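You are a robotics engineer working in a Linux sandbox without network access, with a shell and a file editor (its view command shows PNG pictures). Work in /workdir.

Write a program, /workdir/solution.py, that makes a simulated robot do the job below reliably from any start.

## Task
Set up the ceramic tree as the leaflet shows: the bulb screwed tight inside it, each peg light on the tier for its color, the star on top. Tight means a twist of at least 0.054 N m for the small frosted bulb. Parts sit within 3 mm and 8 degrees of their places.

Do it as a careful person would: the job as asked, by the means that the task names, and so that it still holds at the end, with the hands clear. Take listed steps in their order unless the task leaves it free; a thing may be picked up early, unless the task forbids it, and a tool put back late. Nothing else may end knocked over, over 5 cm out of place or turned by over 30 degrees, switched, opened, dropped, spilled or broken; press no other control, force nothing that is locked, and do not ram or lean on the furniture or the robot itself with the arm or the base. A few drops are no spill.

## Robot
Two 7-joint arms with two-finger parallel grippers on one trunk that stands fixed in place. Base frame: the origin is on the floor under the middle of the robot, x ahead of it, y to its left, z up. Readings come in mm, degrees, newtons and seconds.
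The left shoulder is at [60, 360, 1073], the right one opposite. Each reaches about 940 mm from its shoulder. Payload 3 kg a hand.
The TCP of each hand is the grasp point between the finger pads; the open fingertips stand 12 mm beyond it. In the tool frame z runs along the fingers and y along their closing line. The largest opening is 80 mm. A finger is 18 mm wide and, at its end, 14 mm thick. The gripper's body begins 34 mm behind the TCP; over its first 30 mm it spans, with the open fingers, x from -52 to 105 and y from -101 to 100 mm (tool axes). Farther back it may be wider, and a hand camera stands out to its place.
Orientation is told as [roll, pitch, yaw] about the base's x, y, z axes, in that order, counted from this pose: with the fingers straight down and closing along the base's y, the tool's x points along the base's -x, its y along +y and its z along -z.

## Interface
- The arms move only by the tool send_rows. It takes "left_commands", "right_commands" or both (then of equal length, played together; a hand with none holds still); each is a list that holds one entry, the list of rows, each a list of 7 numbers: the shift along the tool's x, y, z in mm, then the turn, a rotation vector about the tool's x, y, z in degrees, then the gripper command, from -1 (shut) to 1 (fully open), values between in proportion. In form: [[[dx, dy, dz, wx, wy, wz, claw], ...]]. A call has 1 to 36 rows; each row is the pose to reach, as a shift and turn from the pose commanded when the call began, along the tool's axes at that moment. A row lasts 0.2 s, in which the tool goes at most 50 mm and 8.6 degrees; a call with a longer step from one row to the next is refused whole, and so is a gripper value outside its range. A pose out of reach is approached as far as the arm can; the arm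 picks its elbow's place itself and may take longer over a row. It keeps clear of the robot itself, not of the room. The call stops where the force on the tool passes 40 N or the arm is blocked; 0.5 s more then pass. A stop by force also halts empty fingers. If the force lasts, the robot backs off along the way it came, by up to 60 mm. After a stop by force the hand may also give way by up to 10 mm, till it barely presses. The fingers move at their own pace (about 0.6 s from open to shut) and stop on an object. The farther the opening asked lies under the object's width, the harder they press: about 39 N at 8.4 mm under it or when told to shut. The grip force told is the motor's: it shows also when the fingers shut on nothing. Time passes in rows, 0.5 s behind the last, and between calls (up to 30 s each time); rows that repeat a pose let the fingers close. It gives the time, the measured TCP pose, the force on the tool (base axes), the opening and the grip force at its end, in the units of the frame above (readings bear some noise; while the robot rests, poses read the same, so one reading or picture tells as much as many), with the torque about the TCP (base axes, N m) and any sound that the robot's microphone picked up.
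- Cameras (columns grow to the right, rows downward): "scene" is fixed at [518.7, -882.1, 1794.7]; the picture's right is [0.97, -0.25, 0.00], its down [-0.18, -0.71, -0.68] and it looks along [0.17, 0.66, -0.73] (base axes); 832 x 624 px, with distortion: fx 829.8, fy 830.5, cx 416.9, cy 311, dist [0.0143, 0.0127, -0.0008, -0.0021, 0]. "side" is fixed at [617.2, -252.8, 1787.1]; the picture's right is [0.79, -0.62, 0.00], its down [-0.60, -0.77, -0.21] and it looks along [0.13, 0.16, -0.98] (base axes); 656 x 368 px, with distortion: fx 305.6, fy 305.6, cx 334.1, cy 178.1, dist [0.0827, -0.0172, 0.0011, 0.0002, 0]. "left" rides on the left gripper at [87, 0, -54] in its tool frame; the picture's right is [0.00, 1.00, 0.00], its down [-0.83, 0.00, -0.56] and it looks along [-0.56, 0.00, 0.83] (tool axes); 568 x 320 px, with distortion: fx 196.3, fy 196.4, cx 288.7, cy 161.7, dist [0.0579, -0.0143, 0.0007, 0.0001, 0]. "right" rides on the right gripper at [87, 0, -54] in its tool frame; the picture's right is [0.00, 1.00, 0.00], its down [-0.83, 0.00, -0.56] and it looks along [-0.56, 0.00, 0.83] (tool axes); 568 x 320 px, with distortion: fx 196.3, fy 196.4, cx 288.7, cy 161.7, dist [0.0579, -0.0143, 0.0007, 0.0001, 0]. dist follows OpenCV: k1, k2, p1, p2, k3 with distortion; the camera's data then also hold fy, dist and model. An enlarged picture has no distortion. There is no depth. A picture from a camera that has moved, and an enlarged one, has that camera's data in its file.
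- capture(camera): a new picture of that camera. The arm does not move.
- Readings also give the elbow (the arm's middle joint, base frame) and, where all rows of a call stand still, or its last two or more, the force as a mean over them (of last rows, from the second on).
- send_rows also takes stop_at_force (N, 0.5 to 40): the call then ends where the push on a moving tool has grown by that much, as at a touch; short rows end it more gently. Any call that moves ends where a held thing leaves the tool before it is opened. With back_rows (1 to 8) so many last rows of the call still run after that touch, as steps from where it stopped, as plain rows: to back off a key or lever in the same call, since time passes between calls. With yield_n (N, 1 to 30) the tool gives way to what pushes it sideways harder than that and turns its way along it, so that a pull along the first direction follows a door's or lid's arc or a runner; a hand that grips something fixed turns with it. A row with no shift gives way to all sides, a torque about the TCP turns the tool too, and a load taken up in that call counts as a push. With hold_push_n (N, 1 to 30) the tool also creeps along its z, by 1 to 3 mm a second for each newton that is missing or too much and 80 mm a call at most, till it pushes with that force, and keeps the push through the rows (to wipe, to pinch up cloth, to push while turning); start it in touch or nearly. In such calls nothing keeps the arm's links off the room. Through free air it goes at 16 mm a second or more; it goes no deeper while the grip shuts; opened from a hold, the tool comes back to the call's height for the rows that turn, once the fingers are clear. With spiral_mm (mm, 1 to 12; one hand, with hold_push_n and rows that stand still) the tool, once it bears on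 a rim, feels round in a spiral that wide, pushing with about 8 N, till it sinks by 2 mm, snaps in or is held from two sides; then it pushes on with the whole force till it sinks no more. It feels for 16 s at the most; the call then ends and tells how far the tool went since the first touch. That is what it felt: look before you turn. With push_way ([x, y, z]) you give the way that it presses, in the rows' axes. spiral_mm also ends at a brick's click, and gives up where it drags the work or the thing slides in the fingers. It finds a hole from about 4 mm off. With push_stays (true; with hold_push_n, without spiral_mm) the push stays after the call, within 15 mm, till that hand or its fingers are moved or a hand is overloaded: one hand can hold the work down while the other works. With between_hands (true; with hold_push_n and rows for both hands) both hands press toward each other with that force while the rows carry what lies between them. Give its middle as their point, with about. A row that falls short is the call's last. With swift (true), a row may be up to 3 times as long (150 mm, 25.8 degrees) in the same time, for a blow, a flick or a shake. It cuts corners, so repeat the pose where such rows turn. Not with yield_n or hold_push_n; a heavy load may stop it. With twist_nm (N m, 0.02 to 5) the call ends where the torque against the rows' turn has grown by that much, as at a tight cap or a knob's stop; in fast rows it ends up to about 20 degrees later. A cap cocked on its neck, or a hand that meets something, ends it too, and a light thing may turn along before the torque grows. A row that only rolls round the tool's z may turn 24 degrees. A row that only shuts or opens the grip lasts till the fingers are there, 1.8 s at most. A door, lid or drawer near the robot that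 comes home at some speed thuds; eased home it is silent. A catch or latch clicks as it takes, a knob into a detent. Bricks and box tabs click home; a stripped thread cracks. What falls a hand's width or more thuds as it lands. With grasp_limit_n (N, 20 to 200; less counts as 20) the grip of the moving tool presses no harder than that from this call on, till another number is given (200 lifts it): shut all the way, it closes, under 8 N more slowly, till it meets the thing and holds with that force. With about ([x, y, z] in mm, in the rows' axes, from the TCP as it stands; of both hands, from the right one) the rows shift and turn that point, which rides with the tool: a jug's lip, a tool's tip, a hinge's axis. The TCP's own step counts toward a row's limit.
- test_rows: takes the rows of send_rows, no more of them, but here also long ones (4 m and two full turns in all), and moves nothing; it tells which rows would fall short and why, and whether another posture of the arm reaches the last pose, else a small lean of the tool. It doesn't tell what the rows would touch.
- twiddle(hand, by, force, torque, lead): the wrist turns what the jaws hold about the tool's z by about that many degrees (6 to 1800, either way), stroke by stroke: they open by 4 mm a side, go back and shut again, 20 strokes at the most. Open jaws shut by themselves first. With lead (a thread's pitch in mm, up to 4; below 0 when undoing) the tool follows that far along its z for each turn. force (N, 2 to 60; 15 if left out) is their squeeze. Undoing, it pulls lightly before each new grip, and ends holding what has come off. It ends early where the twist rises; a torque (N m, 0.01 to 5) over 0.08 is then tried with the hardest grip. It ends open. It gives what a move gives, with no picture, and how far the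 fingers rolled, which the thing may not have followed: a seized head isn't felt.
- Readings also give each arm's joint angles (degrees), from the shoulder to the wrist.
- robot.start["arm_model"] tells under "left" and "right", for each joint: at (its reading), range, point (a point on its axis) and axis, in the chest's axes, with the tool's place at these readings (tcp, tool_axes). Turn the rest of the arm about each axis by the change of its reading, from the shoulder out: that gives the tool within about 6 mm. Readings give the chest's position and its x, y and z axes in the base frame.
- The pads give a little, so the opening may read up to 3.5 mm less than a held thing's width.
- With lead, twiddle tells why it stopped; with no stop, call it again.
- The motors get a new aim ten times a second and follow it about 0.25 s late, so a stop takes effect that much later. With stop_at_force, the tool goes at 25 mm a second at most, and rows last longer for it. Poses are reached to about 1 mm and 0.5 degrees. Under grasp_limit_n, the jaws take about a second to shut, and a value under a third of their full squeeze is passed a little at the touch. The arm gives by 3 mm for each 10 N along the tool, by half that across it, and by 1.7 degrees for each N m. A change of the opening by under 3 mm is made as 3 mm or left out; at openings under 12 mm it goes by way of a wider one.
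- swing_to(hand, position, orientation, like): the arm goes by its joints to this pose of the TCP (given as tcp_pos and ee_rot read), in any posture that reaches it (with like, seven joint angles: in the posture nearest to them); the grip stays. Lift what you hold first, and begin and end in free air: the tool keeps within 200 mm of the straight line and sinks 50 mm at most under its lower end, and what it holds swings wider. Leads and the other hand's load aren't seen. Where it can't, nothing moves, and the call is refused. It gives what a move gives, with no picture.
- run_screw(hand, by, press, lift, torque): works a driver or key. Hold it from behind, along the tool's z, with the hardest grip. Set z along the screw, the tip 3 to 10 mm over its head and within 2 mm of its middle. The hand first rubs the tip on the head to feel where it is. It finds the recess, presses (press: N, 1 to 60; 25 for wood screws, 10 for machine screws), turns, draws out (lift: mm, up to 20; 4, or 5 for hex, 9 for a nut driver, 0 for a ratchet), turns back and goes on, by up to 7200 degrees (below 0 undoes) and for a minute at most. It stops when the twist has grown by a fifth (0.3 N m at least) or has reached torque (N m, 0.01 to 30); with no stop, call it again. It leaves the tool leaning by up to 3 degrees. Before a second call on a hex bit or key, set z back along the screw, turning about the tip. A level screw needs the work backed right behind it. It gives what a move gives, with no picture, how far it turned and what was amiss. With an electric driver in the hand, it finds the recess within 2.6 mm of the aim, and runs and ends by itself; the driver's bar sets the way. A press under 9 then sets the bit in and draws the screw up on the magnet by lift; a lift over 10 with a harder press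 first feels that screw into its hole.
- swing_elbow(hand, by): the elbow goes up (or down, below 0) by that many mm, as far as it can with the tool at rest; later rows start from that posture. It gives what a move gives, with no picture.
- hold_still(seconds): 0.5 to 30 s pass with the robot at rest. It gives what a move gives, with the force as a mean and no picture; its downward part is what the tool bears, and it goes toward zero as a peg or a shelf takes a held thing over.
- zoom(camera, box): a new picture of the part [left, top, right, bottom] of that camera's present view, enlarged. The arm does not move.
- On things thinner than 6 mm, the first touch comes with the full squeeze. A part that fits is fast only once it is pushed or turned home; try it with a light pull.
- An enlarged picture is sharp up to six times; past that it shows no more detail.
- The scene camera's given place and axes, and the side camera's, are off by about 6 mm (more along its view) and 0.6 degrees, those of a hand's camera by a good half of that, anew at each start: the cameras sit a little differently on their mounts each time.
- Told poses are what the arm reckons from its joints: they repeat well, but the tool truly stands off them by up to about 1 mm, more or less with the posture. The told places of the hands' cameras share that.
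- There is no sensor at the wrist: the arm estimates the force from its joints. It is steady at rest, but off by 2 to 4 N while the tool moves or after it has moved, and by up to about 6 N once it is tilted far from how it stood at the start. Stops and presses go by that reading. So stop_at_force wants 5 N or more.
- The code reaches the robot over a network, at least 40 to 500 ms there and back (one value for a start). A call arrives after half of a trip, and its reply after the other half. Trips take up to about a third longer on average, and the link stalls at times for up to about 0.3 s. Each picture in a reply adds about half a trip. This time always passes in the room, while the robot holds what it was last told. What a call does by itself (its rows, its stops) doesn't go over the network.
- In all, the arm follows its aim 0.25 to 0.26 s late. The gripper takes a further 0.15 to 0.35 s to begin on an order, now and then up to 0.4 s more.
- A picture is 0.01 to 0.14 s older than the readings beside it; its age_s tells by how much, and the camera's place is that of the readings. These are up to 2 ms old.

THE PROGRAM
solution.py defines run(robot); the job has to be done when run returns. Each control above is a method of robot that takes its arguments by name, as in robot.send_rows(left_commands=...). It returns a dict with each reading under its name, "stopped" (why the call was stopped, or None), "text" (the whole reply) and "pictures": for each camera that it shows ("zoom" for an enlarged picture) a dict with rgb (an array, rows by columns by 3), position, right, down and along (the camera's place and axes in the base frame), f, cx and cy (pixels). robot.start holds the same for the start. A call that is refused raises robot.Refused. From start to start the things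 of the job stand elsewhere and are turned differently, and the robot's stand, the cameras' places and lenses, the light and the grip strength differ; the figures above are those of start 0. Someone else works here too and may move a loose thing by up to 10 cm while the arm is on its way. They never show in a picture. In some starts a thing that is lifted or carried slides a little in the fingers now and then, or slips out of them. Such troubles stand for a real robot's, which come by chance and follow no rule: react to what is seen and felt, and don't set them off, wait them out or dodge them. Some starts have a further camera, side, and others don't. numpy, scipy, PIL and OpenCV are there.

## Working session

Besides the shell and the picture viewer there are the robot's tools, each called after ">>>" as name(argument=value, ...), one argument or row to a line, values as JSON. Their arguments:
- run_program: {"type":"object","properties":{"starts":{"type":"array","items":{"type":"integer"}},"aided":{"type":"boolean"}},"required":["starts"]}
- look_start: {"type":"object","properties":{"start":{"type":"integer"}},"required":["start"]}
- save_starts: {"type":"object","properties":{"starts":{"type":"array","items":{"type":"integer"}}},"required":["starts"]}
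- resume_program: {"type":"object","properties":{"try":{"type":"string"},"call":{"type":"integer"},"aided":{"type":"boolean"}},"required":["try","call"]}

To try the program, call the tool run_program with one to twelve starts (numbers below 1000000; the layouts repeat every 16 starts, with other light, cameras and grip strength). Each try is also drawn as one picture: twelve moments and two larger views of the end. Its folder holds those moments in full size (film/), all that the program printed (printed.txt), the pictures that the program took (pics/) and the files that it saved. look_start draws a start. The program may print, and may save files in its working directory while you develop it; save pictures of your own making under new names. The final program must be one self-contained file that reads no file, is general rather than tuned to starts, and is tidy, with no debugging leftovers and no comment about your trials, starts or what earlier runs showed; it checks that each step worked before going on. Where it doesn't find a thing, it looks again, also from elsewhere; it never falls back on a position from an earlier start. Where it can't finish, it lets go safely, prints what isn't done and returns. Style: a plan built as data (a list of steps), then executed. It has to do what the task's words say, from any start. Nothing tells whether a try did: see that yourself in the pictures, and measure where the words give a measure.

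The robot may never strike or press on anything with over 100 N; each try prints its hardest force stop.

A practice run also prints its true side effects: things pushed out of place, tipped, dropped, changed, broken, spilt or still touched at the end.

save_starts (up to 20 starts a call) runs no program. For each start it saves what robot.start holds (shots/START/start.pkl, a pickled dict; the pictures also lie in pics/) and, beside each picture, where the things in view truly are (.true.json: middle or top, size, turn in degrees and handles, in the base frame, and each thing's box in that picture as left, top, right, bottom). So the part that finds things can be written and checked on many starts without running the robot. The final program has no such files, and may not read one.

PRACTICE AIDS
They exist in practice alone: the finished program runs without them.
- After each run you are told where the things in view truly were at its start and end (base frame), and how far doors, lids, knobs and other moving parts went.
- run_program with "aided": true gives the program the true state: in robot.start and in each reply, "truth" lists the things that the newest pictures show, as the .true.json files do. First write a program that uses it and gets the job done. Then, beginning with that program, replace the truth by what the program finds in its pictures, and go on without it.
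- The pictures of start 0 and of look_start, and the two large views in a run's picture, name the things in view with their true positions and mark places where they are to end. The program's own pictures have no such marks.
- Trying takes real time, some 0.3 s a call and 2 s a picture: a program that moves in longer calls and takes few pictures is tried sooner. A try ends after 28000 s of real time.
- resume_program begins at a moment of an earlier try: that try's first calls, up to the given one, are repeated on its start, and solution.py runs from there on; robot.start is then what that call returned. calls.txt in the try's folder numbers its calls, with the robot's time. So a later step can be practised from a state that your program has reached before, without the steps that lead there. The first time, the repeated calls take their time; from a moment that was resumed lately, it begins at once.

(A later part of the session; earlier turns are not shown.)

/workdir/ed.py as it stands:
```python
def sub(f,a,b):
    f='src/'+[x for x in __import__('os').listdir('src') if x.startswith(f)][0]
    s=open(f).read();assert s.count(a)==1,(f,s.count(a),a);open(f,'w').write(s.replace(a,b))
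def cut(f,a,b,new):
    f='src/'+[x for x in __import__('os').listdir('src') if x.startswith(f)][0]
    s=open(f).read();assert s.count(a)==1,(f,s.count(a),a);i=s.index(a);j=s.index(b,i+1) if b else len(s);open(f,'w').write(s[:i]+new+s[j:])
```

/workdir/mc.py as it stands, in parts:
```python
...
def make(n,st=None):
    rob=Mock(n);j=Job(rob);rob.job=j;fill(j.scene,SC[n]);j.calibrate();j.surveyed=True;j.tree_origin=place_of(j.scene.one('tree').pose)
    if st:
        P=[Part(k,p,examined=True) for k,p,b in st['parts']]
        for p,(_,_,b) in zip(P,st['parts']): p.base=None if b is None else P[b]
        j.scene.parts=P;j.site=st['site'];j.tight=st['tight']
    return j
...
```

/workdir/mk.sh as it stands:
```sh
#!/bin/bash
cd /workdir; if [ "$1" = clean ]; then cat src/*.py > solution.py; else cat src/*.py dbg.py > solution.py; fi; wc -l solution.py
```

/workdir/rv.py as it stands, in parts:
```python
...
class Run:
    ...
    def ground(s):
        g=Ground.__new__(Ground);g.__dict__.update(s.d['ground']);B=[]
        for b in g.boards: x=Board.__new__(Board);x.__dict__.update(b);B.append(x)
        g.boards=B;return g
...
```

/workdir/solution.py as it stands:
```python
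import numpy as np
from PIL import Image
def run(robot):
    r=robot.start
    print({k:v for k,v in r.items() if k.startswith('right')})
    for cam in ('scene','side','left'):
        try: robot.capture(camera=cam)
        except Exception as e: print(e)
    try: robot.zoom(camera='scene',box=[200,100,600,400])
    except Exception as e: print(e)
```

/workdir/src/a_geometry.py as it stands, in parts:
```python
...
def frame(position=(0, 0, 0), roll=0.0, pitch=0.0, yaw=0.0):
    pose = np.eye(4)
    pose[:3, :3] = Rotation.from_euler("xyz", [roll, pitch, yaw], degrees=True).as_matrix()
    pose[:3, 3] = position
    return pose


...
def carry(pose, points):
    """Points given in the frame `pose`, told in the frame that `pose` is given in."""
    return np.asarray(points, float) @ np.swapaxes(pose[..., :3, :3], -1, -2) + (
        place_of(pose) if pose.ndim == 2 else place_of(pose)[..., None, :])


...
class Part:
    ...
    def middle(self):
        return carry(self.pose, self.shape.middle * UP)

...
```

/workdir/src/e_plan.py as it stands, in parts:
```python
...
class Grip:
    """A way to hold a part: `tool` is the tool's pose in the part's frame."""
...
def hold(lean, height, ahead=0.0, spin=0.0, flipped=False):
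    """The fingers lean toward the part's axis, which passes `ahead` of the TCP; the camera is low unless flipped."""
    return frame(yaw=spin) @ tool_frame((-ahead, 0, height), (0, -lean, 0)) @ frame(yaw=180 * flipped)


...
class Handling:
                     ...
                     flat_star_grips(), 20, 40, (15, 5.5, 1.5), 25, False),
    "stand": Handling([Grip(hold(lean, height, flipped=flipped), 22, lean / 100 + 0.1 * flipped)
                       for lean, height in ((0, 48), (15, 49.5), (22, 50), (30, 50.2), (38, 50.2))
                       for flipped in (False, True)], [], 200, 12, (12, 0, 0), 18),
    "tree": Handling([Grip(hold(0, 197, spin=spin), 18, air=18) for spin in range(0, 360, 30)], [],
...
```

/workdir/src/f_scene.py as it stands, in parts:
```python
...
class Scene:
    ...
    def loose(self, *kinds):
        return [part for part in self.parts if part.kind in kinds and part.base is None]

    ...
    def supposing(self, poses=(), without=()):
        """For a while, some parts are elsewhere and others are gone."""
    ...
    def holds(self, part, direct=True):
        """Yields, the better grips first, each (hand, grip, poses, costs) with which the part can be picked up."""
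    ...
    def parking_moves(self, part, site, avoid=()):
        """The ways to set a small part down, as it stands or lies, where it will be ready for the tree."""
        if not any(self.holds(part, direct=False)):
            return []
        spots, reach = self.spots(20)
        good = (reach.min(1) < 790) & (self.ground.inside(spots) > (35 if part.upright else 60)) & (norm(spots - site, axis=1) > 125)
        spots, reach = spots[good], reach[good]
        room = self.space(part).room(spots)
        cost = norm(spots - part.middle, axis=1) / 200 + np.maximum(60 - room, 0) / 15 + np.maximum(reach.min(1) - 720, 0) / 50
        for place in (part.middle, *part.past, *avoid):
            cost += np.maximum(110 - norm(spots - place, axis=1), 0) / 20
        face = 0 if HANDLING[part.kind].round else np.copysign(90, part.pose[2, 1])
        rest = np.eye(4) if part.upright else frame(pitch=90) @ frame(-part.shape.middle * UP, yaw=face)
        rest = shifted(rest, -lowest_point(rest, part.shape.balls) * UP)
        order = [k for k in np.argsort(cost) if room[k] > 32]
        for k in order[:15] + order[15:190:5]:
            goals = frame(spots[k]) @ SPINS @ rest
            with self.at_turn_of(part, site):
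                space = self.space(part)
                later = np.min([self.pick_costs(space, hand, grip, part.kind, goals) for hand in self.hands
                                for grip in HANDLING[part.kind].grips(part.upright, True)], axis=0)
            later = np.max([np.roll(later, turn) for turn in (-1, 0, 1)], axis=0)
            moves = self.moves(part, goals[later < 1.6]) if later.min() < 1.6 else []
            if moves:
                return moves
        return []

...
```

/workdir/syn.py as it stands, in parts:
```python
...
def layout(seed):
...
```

View /workdir/tmp/m.png

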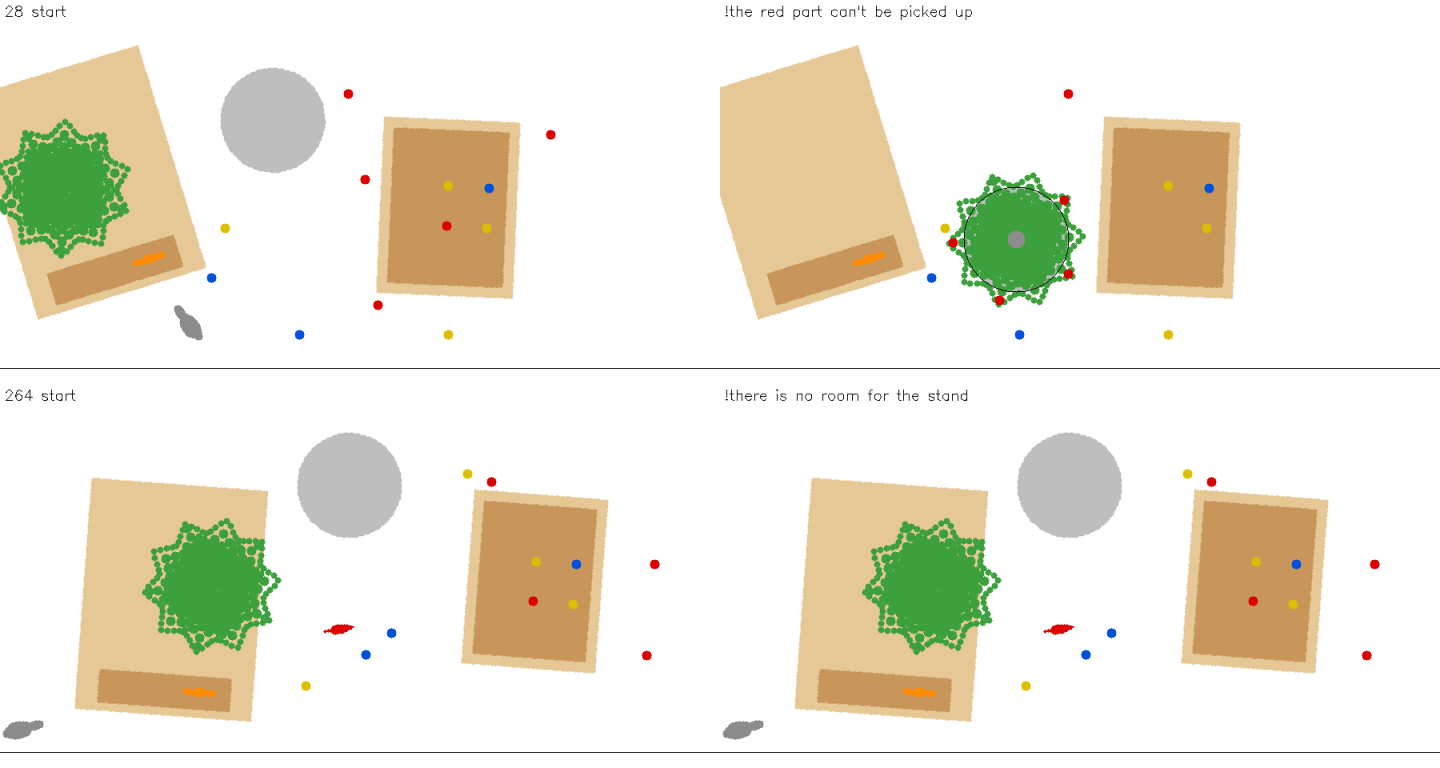

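```bash
cd /workdir && cat > /tmp/x.py <<'E'
from ed import *
sub('f','''        if not any(self.holds(part, direct=False)):
            return []
        spots, reach = self.spots(20)
''','''        able = {hand for hand, _, _, _ in self.holds(part, direct=False)}
        if not able:
            return []
        spots, reach = self.spots(20)
        reach = reach[:, [hand in able for hand in self.hands]]
''')
E
PYTHONPATH=. python3 /tmp/x.py; cat > t60.py <<'E'
exec(open('mc.py').read().split("if __name__=='__main__' and")[0])
for n in range(16):
    j=make(n);s=j.scene;sh=[h.shoulder[:2] for h in j.hands]
    D=lambda p:cdist([p.middle[:2]],sh).min()
    print(n,'stand %.0f'%D(s.one('stand')),'tree %.0f'%D(s.one('tree')),'pegs',np.sort([D(p) for p in s.parts if p.kind in PEG_COLOURS])[-3:].round(),j.hands[0].shoulder,j.hands[1].shoulder)
j=make(0);s=j.scene;s.ground.boards=[];s.ground.far_end=1100
for kind in ('stand','red'):
  p=s.one(kind);s.parts=[p]
  for d in range(850,930,5):
    p.pose=frame([60+np.sqrt(d*d-360**2),0,750]);H=list(s.holds(p,False))
    print(kind,d,[(round(float(np.degrees(np.arccos(-g.tool[2,2])))),'F' if g.tool[2,0]>0 else '',round(float(c.min()),1)) for h,g,_,c in H if h.name=='left' and g.air>10])
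  j=make(0);s=j.scene;s.ground.boards=[];s.ground.far_end=1100
E
OMP_NUM_THREADS=1 python3 t60.py
```

```text
0 stand 866 tree 724 pegs [724. 779. 841.] [  59.9  359.9 1072.9] [  59.9 -360.1 1072.9]
1 stand 826 tree 702 pegs [722. 729. 778.] [  60.   360.2 1073.2] [  60.  -359.8 1073.2]
2 stand 873 tree 691 pegs [761. 783. 784.] [  60.1  360.1 1072.9] [  60.1 -359.9 1072.9]
3 stand 837 tree 726 pegs [740. 754. 765.] [  60.1  359.9 1073. ] [  60.1 -360.1 1073. ]
4 stand 868 tree 707 pegs [741. 749. 894.] [  59.9  360.  1072.9] [  59.9 -360.  1072.9]
5 stand 799 tree 722 pegs [753. 871. 874.] [  59.9  359.8 1073.1] [  59.9 -360.2 1073.1]
6 stand 859 tree 727 pegs [729. 748. 761.] [  60.  360. 1073.] [  60. -360. 1073.]
7 stand 844 tree 723 pegs [738. 739. 752.] [  59.9  359.7 1073. ] [  59.9 -360.3 1073. ]
8 stand 874 tree 732 pegs [727. 734. 756.] [  60.   360.1 1073.2] [  60.  -359.9 1073.2]
9 stand 853 tree 747 pegs [717. 717. 780.] [  59.8  359.9 1073. ] [  59.8 -360.1 1073. ]
10 stand 829 tree 700 pegs [730. 730. 747.] [  60.1  359.9 1073. ] [  60.1 -360.1 1073. ]
11 stand 853 tree 716 pegs [766. 773. 802.] [  60.   359.9 1072.9] [  60.  -360.1 1072.9]
12 stand 829 tree 695 pegs [706. 727. 738.] [  60.   360.  1073.1] [  60.  -360.  1073.1]
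13 stand 849 tree 690 pegs [733. 744. 752.] [  60.1  360.  1073. ] [  60.1 -360.  1073. ]
14 stand 862 tree 679 pegs [740. 801. 872.] [  59.8  359.8 1073.1] [  59.8 -360.2 1073.1]
15 stand 875 tree 713 pegs [728. 747. 755.] [  60.1  359.8 1073. ] [  60.1 -360.2 1073. ]
stand 850 [(22, '', 0.5), (30, '', 0.1), (22, 'F', 1.0), (38, '', 0.0), (30, 'F', 0.6), (38, 'F', 0.3)]
stand 855 [(22, '', 0.8), (30, '', 0.2), (22, 'F', 1.3), (38, '', 0.0), (30, 'F', 0.7), (38, 'F', 0.4)]
stand 860 [(22, '', 1.3), (30, '', 0.4), (22, 'F', 1.9), (38, '', 0.1), (30, 'F', 0.8), (38, 'F', 0.5)]
stand 865 [(22, '', 1.9), (30, '', 0.5), (22, 'F', 2.5), (38, '', 0.2), (30, 'F', 1.0), (38, 'F', 0.7)]
stand 870 [(30, '', 0.6), (38, '', 0.3), (30, 'F', 1.2), (38, 'F', 0.8)]
stand 875 [(30, '', 1.2), (38, '', 0.5), (30, 'F', 1.8), (38, 'F', 0.9)]
stand 880 [(30, '', 1.8), (38, '', 0.6), (30, 'F', 2.3), (38, 'F', 1.1)]
stand 885 [(38, '', 1.1), (38, 'F', 1.6)]
stand 890 [(38, '', 1.6), (38, 'F', 2.2)]
stand 895 []
stand 900 []
stand 905 []
stand 910 []
stand 915 []
stand 920 []
stand 925 []
red 850 [(26, '', 0.2), (31, '', 0.0), (20, '', 0.6), (25, 'F', 0.8), (35, 'F', 0.4), (41, 'F', 0.3), (46, 'F', 0.3)]
red 855 [(26, '', 0.4), (31, '', 0.2), (20, '', 1.0), (25, 'F', 1.0), (35, 'F', 0.5), (41, 'F', 0.4), (46, 'F', 0.5)]
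red 860 [(26, '', 0.5), (31, '', 0.3), (20, '', 1.6), (25, 'F', 1.1), (35, 'F', 0.6), (41, 'F', 0.5), (46, 'F', 0.5)]
red 865 [(26, '', 0.7), (31, '', 0.4), (25, 'F', 1.7), (35, 'F', 0.8), (41, 'F', 0.6), (46, 'F', 0.5)]
red 870 [(26, '', 1.2), (31, '', 0.5), (25, 'F', 2.2), (35, 'F', 0.9), (41, 'F', 0.7), (46, 'F', 0.6)]
red 875 [(26, '', 1.8), (31, '', 0.8), (35, 'F', 1.1), (41, 'F', 0.8), (46, 'F', 0.8)]
red 880 [(31, '', 1.4), (35, 'F', 1.5), (41, 'F', 1.0), (46, 'F', 0.9)]
red 885 [(31, '', 2.0), (35, 'F', 2.1), (41, 'F', 1.4), (46, 'F', 1.1)]
red 890 [(41, 'F', 2.0), (46, 'F', 1.7)]
red 895 [(46, 'F', 2.2)]
red 900 []
red 905 []
red 910 []
red 915 []
red 920 []
red 925 []
```

```bash
cd /workdir && cat > t61.py <<'E'
exec(open('syp.py').read().split("if __name__=='__main__':\n  ims")[0])
n,j=layout(264);s=j.scene;st=s.one('stand');print(st.middle,s.one('tree').middle)
with s.supposing(without=s.loose('bulb',*PEG_COLOURS)):
    print([(h.name,round(g.handicap,2),round(c.min(),1)) for h,g,p,c in s.holds(st,False)])
# finger clearance to the stand itself
for lean,h in ((22,50),(30,50.2),(38,50.2),(42,50.2),(45,50.2),(45,50.6),(48,50.4)):
  for ahead in (0,3,5):
    T=hold(lean,h,ahead);tips=carry(T,[[x,11,12] for x in (-9,9)]+[[x,11,-34] for x in (-11,11)]+[[x,0,-31] for x in (-23,23)])
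    print(lean,h,ahead,tips[:,[0,2]].round(1).tolist())
E
OMP_NUM_THREADS=1 python3 t61.py; grep -h "stand" runs/021_start20*/dbg.txt | grep -i "PICK\|LOCATE" | head -20
```

```text
[873.3  13.  793. ] [747.3 185.6 838. ]
[]
22 50 0 [[12.8, 42.2], [-3.8, 35.5], [-2.5, 85.6], [-22.9, 77.4], [9.7, 87.4], [-32.9, 70.1]]
22 50 3 [[9.8, 42.2], [-6.8, 35.5], [-5.5, 85.6], [-25.9, 77.4], [6.7, 87.4], [-35.9, 70.1]]
22 50 5 [[7.8, 42.2], [-8.8, 35.5], [-7.5, 85.6], [-27.9, 77.4], [4.7, 87.4], [-37.9, 70.1]]
30 50.2 0 [[13.8, 44.3], [-1.8, 35.3], [-7.5, 85.1], [-26.5, 74.1], [4.4, 88.5], [-35.4, 65.5]]
30 50.2 3 [[10.8, 44.3], [-4.8, 35.3], [-10.5, 85.1], [-29.5, 74.1], [1.4, 88.5], [-38.4, 65.5]]
30 50.2 5 [[8.8, 44.3], [-6.8, 35.3], [-12.5, 85.1], [-31.5, 74.1], [-0.6, 88.5], [-40.4, 65.5]]
38 50.2 0 [[14.5, 46.3], [0.3, 35.2], [-12.3, 83.8], [-29.6, 70.2], [-1.0, 88.8], [-37.2, 60.5]]
38 50.2 3 [[11.5, 46.3], [-2.7, 35.2], [-15.3, 83.8], [-32.6, 70.2], [-4.0, 88.8], [-40.2, 60.5]]
38 50.2 5 [[9.5, 46.3], [-4.7, 35.2], [-17.3, 83.8], [-34.6, 70.2], [-6.0, 88.8], [-42.2, 60.5]]
42 50.2 0 [[14.7, 47.3], [1.3, 35.3], [-14.6, 82.8], [-30.9, 68.1], [-3.7, 88.6], [-37.8, 57.8]]
42 50.2 3 [[11.7, 47.3], [-1.7, 35.3], [-17.6, 82.8], [-33.9, 68.1], [-6.7, 88.6], [-40.8, 57.8]]
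42 50.2 5 [[9.7, 47.3], [-3.7, 35.3], [-19.6, 82.8], [-35.9, 68.1], [-8.7, 88.6], [-42.8, 57.8]]
45 50.2 0 [[14.8, 48.1], [2.1, 35.4], [-16.3, 82.0], [-31.8, 66.5], [-5.7, 88.4], [-38.2, 55.9]]
45 50.2 3 [[11.8, 48.1], [-0.9, 35.4], [-19.3, 82.0], [-34.8, 66.5], [-8.7, 88.4], [-41.2, 55.9]]
45 50.2 5 [[9.8, 48.1], [-2.9, 35.4], [-21.3, 82.0], [-36.8, 66.5], [-10.7, 88.4], [-43.2, 55.9]]
45 50.6 0 [[14.8, 48.5], [2.1, 35.8], [-16.3, 82.4], [-31.8, 66.9], [-5.7, 88.8], [-38.2, 56.3]]
45 50.6 3 [[11.8, 48.5], [-0.9, 35.8], [-19.3, 82.4], [-34.8, 66.9], [-8.7, 88.8], [-41.2, 56.3]]
45 50.6 5 [[9.8, 48.5], [-2.9, 35.8], [-21.3, 82.4], [-36.8, 66.9], [-10.7, 88.8], [-43.2, 56.3]]
48 50.4 0 [[14.9, 49.1], [2.9, 35.7], [-17.9, 81.3], [-32.6, 65.0], [-7.6, 88.2], [-38.4, 54.1]]
48 50.4 3 [[11.9, 49.1], [-0.1, 35.7], [-20.9, 81.3], [-35.6, 65.0], [-10.6, 88.2], [-41.4, 54.1]]
48 50.4 5 [[9.9, 49.1], [-2.1, 35.7], [-22.9, 81.3], [-37.6, 65.0], [-12.6, 88.2], [-43.4, 54.1]]
[  60  132.9]   fit locate stand [60] q 0.82 moved [-1.8 -0.1  0.7] turn [0.  0.  0.2] ERR [ 0.9 -1.   0.3] tilt 0.0/0 yaw 7.1/37.0
[  62  135.0]   fit locate stand [60, 62] q 0.80 moved [ 0.  -0.1 -0.3] turn [0. 0. 0.] ERR [ 1.  -1.1  0.1] tilt 0.0/0 yaw 7.2/37.0
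[  73  154.2]   fit locate stand [73] q 0.93 moved [0.8 0.8 0.7] turn [0.  0.  0.9] ERR [ 0.7 -1.2  0.4] tilt 0.0/0 yaw -59.1/-29.0
[ 135  288.4]   fit locate stand [135] q 0.88 moved [-1.2  0.6  0.2] turn [0.  0.  0.5] ERR [ 1.3  0.1 -0.1] tilt 0.0/0 yaw 1.1/-29.0
[ 137  291.4]   fit locate stand [135, 137] q 0.81 moved [-0.  -0.  -0.1] turn [ 0.   0.  -0.1] ERR [ 1.3  0.1 -0.1] tilt 0.0/0 yaw 1.0/-29.0
[ 148  316.8]   fit locate stand [148] q 0.93 moved [-2.   1.  -1.9] turn [ 0.   0.  -0.6] ERR [-1.7  1.1 -2. ] tilt 0.0/0 yaw 0.4/-30.0
[ 150  318.9]   fit locate stand [148, 150] q 0.95 moved [ 0.1 -0.1  0.3] turn [ 0.  0. -0.] ERR [-1.5  1.  -1.7] tilt 0.0/0 yaw 0.4/-30.0
[ 161  408.6]   fit locate stand [161] q 0.97 moved [ 0.2 -0.8  0.8] turn [0.  0.  4.8] ERR [ 0.7  0.2 -0.9] tilt 0.0/0 yaw 5.2/-55.0
[ 227  566.1]   fit locate stand [227] q 0.97 moved [-2.1 -0.9 -1. ] turn [0.  0.  0.2] ERR [-0.2 -2.  -1.3] tilt 0.0/0 yaw 5.5/-55.0
[  61  119.6]   fit locate stand [61] q 0.99 moved [-2.4 -0.5  0.6] turn [ 0.   0.  -0.3] ERR [0.7 0.8 0.1] tilt 0.0/0 yaw 5.8/-84.0
[  63  121.8]   fit locate stand [61, 63] q 0.85 moved [ 0.2  0.1 -0.6] turn [ 0.  0. -0.] ERR [ 0.9  0.9 -0.5] tilt 0.0/0 yaw 5.8/-84.0
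[  73  141.0]   fit locate stand [73] q 0.93 moved [ 0.6 -0.1  0.5] turn [0.  0.  0.3] ERR [ 0.6 -0.1 -0.1] tilt 0.0/0 yaw 15.3/-74.0
[  87  170.7]   fit locate stand [87] q 0.85 moved [-0.1 -0.4  0.9] turn [0.  0.  0.7] ERR [ 0.6 -0.5  0.8] tilt 0.0/0 yaw 16.1/-74.0
[  89  173.7]   fit locate stand [87, 89] q 0.75 moved [0.1 0.1 0.2] turn [ 0.   0.  -0.2] ERR [ 0.7 -0.4  1. ] tilt 0.0/0 yaw 15.9/-74.0
[ 100  199.7]   fit locate stand [100] q 0.94 moved [-1.8  0.4 -2.4] turn [ 0.   0.  -0.2] ERR [-1.2 -0.  -1.4] tilt 0.0/0 yaw 15.6/-74.0
[ 102  201.9]   fit locate stand [100, 102] q 0.96 moved [0.1 0.  0.3] turn [0. 0. 0.] ERR [-1.1  0.  -1.2] tilt 0.0/0 yaw 15.6/-74.0
[ 113  293.0]   fit locate stand [113] q 0.95 moved [-0.2 -1.4 -0.1] turn [ 0.   0.  -1.6] ERR [ 1.7  0.6 -1.3] tilt 0.0/0 yaw 14.0/-106.0
[ 122  313.3]   fit locate stand [122] q 0.97 moved [-0.4  0.3  0.5] turn [0.  0.  0.6] ERR [ 1.3  0.9 -0.8] tilt 0.0/0 yaw 14.6/-106.0
[  53  120.1]   fit locate stand [53] q 0.89 moved [ 0.4  0.4 -1.3] turn [ 0.   0.  -1.2] ERR [ 0.5 -0.7 -0.7] tilt 0.0/0 yaw 12.8/-17.0
[  55  122.9]   fit locate stand [53, 55] q 0.83 moved [ 0.2  0.1 -0.1] turn [ 0.  0. -0.] ERR [ 0.6 -0.6 -0.8] tilt 0.0/0 yaw 12.8/-17.0
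```

```bash
cd /workdir && cat > /tmp/x.py <<'E'
from ed import *
sub('e','''    "stand": Handling([Grip(hold(lean, height, flipped=flipped), 22, lean / 100 + 0.1 * flipped)
                       for lean, height in ((0, 48), (15, 49.5), (22, 50), (30, 50.2), (38, 50.2))
''','''    "stand": Handling([Grip(hold(lean, height, flipped=flipped), 22, lean / 100 + 0.1 * flipped + (lean > 40))
                       for lean, height in ((0, 48), (15, 49.5), (22, 50), (30, 50.2), (38, 50.2), (46, 50.2))
''')
E
PYTHONPATH=. python3 /tmp/x.py; export OMP_NUM_THREADS=1; (python3 mock.py 0,1,2,3,4,5,6,7 > tmp/mock_a.txt 2>&1 &); python3 syn.py 264,206 0; python3 mock.py 8,9,10,11,12,13,14,15 | cut -c1-260; sleep 5; cut -c1-260 tmp/mock_a.txt; ./mk.sh; cp solution.py tmp/sol_022.py
```

```text
264 OK   L1 9s n 21 parks 4 worst 3.7
206 FAIL L8 5s n 5 parks 3 worst 0.9 Lyell~0.5 Lblue~0.0 Lstan~0.9 !the_bulb_part_can't_be_picked_up !the_bulb_part_can't_be_picked_up
The tree is set up.
8 OK site [710.    0.  748.6] t12 calls 285 rows 2615 Lred~0.3 Rblue~0.0 Rbulb~4.1 Rstan~0.9 Rbulb>1.9 Ltree>0.0 Rred>1.0 Rred>0.6 Lred>0.6 Lred>0.7 Rtree>0.2 Rred>1.2 Ryell>1.1 Ryell>1.6 Ryell>1.1 Lyell>0.9 Rblue>0.6 Lblue>0.6 Rtree>0.1 Rblue>1.5 Lstar>0.4
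The tree is set up.
9 OK site [629.8 -10.  749.1] t17 calls 311 rows 2920 Ryell~0.2 Lbulb~1.9 Rblue~0.1 Rred~0.4 Rred~2.2 Rstan~0.6 Lbulb>1.4 Ltree>0.0 Rred>0.3 Lred>0.5 Rred>1.3 Rred>2.3 Rtree>0.3 Rred>3.1 Ryell>0.3 Ryell>0.9 Rtree>0.3 Ryell>1.1 Ryell>1.2 Rblue>0.6 Lblue>0.5 Rbl
The tree is set up.
10 OK site [720.1  80.  749. ] t10 calls 297 rows 2704 Ryell~0.4 Rblue~0.3 Lbulb~2.4 Lstan~0.2 Lbulb>1.7 Ltree>0.0 Rred>0.6 Rred>0.5 Lred>0.3 Lred>2.7 Ltree>0.1 Rred>1.1 Ryell>0.5 Ryell>1.3 Lyell>1.3 Ltree>0.1 Ryell>0.3 Rblue>0.7 Rblue>2.0 Ltree>0.4 Rblue>0.5 
The tree is set up.
11 OK site [770.   90.  751.4] t9 calls 273 rows 2480 Lbulb~2.1 Lstan~0.5 Rbulb>2.4 Ltree>0.4 Rred>1.2 Rred>0.6 Lred>0.4 Ltree>1.1 Rred>1.0 Rred>0.4 Ryell>0.8 Ryell>1.5 Lyell>2.8 Ltree>1.1 Ryell>0.3 Rblue>1.0 Ltree>1.3 Rblue>1.3 Rblue>2.1 Lstar>0.9
The tree is set up.
12 OK site [770.   80.  750.5] t7 calls 263 rows 2437 Lstan~0.3 Lbulb>1.9 Ltree>0.5 Rred>0.7 Lred>0.5 Rred>1.1 Lred>1.8 Ltree>1.2 Rred>0.3 Lyell>0.9 Ryell>1.1 Lyell>0.3 Ltree>1.2 Ryell>1.2 Rblue>0.6 Lblue>0.7 Ltree>1.1 Rblue>1.4 Lstar>0.4
The tree is set up.
13 OK site [770.1  80.  750.4] t10 calls 287 rows 2617 Ryell~0.1 Lbulb~2.9 Lstan~0.4 Rbulb>1.9 Ltree>0.5 Rred>0.5 Rred>0.5 Lred>1.5 Ltree>1.3 Rred>0.3 Rred>0.5 Ryell>0.7 Lyell>0.5 Ryell>1.9 Ltree>1.1 Lyell>3.2 Lblue>0.7 Rblue>0.7 Ltree>1.3 Rblue>1.5 Lstar>0.4
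The tree is set up.
14 OK site [739.8  60.  749.7] t10 calls 306 rows 2872 Rred~0.2 Lred~0.1 Ryell~0.1 Rred~3.1 Lyell~0.7 Lstan~0.7 Lbulb>2.9 Ltree>0.0 Rred>1.9 Rred>0.4 Lred>0.3 Lred>2.0 Ltree>0.2 Rred>0.3 Ryell>1.1 Ryell>1.4 Lyell>0.4 Ltree>0.3 Lyell>0.3 Rblue>0.7 Lblue>1.2 Rbl
The tree is set up.
15 OK site [730.1  40.  751.3] t21 calls 332 rows 3018 Lred~0.4 Ryell~0.0 Lbulb~6.2 Rred~4.1 Lstan~1.2 Lbulb>1.9 Ltree>0.0 Rred>0.4 Rred>0.4 Lred>0.5 Ltree>0.4 Rred>1.0 Ltree>0.1 Rred>3.0 Ryell>0.3 Ryell>1.3 Ltree>0.5 Ryell>1.0 Rblue~0.4 Ryell>0.6 Rblue>0.7 Rb
The tree is set up.
0 OK site [669.9  50.  750.9] t20 calls 313 rows 3043 Rblue~0.2 Lbulb~2.9 Lstan~0.9 Lbulb>1.2 Rred~5.0 Ltree>0.0 Rred>1.2 Rred>0.3 Rred>0.6 Rtree>0.4 Rred>0.3 Rred>3.4 Ryell>0.4 Lyell>0.4 Ltree>0.3 Ryell>1.2 Ryell>1.2 Rblue>1.3 Rblue>1.3 Rblue~3.0 Rtree>0.2 Rb
The tree is set up.
1 OK site [640.  20. 752.] t8 calls 284 rows 2643 Rred~0.4 Rblue~0.6 Rstan~0.2 Lbulb>2.6 Ltree>0.0 Rred>0.3 Lred>0.4 Rred>1.2 Rred>0.6 Rtree>0.2 Rred>0.3 Lyell>0.4 Ryell>1.1 Ryell>1.2 Rtree>0.2 Ryell>0.4 Rblue>0.6 Rblue>1.0 Ltree>0.3 Rblue>2.1 Lstar>0.1
The tree is set up.
2 OK site [750.1  90.  750.3] t11 calls 289 rows 2665 Rbulb~2.8 Ryell~2.2 Lstan~1.1 Lbulb>2.3 Ltree>0.0 Rred>0.8 Rred>0.5 Lred>1.9 Ltree>0.3 Rred>0.3 Rred>0.4 Ryell>1.0 Lyell>0.3 Ryell>1.3 Ltree>0.2 Ryell>2.1 Rblue>0.6 Lblue>0.5 Ltree>0.2 Rblue>1.4 Lstar>0.4
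The tree is set up.
3 OK site [700.1 110.  751.5] t11 calls 287 rows 2645 Ryell~0.1 Rbulb~5.2 Lstan~0.4 Rbulb>1.6 Ltree>0.0 Rred>0.4 Rred>1.1 Rred>0.8 Lred>0.7 Ltree>0.2 Rred>0.3 Ryell>0.5 Ryell>0.3 Lyell>1.9 Ltree>0.1 Lyell>1.6 Rblue>0.7 Lblue>0.7 Ltree>0.1 Rblue>1.2 Lstar>0.1
The tree is set up.
4 OK site [669.9  20.  750.4] t11 calls 300 rows 2940 Lbulb~2.9 Rred~0.8 Rred~5.3 Rstan~0.9 Lbulb>1.7 Ltree>0.0 Rred>0.7 Rred>0.5 Rred>0.7 Ltree>0.4 Rred>0.3 Rred>0.5 Ryell>0.9 Ryell>1.4 Ryell>1.8 Ltree>0.2 Ryell>0.3 Lblue>0.6 Rblue>0.5 Ltree>0.2 Rblue>1.3 Lst
The tree is set up.
5 OK site [769.9 110.  751.5] t11 calls 307 rows 2902 Lbulb~5.9 Rred~5.1 Rred~2.0 Lstan~0.2 Rbulb>1.4 Ltree>0.2 Rred>0.4 Lred>0.3 Lred>1.3 Ltree>0.8 Lred>0.4 Ltree>0.7 Rred>0.5 Ryell>0.6 Lyell>1.8 Lyell>1.9 Ltree>0.6 Ryell>0.3 Lblue>0.7 Rblue>2.6 Ltree>0.5 Lbl
The tree is set up.
6 OK site [740.   30.  749.5] t11 calls 289 rows 2654 Rblue~0.1 Lbulb~2.8 Lstan~0.7 Lbulb>1.4 Ltree>0.3 Rred>0.6 Lred>0.4 Rred>1.3 Ltree>0.9 Lred>0.6 Rred>0.3 Ryell>0.4 Ryell>0.3 Ltree>1.0 Ryell>1.1 Ryell>1.3 Rblue>0.7 Ltree>1.3 Rblue>1.3 Rblue>1.0 Lstar>0.3
The tree is set up.
7 OK site [729.9  80.  750.4] t7 calls 266 rows 2403 Lbulb~2.1 Lstan~0.4 Lbulb>1.2 Ltree>0.0 Rred>0.6 Rred>0.5 Lred>1.2 Lred>1.1 Ltree>0.1 Rred>0.3 Lyell>0.4 Ryell>1.1 Ryell>1.3 Ltree>0.2 Ryell>0.5 Lblue>0.7 Rblue>1.4 Lblue>1.5 Lstar>0.2
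2328 solution.py
```

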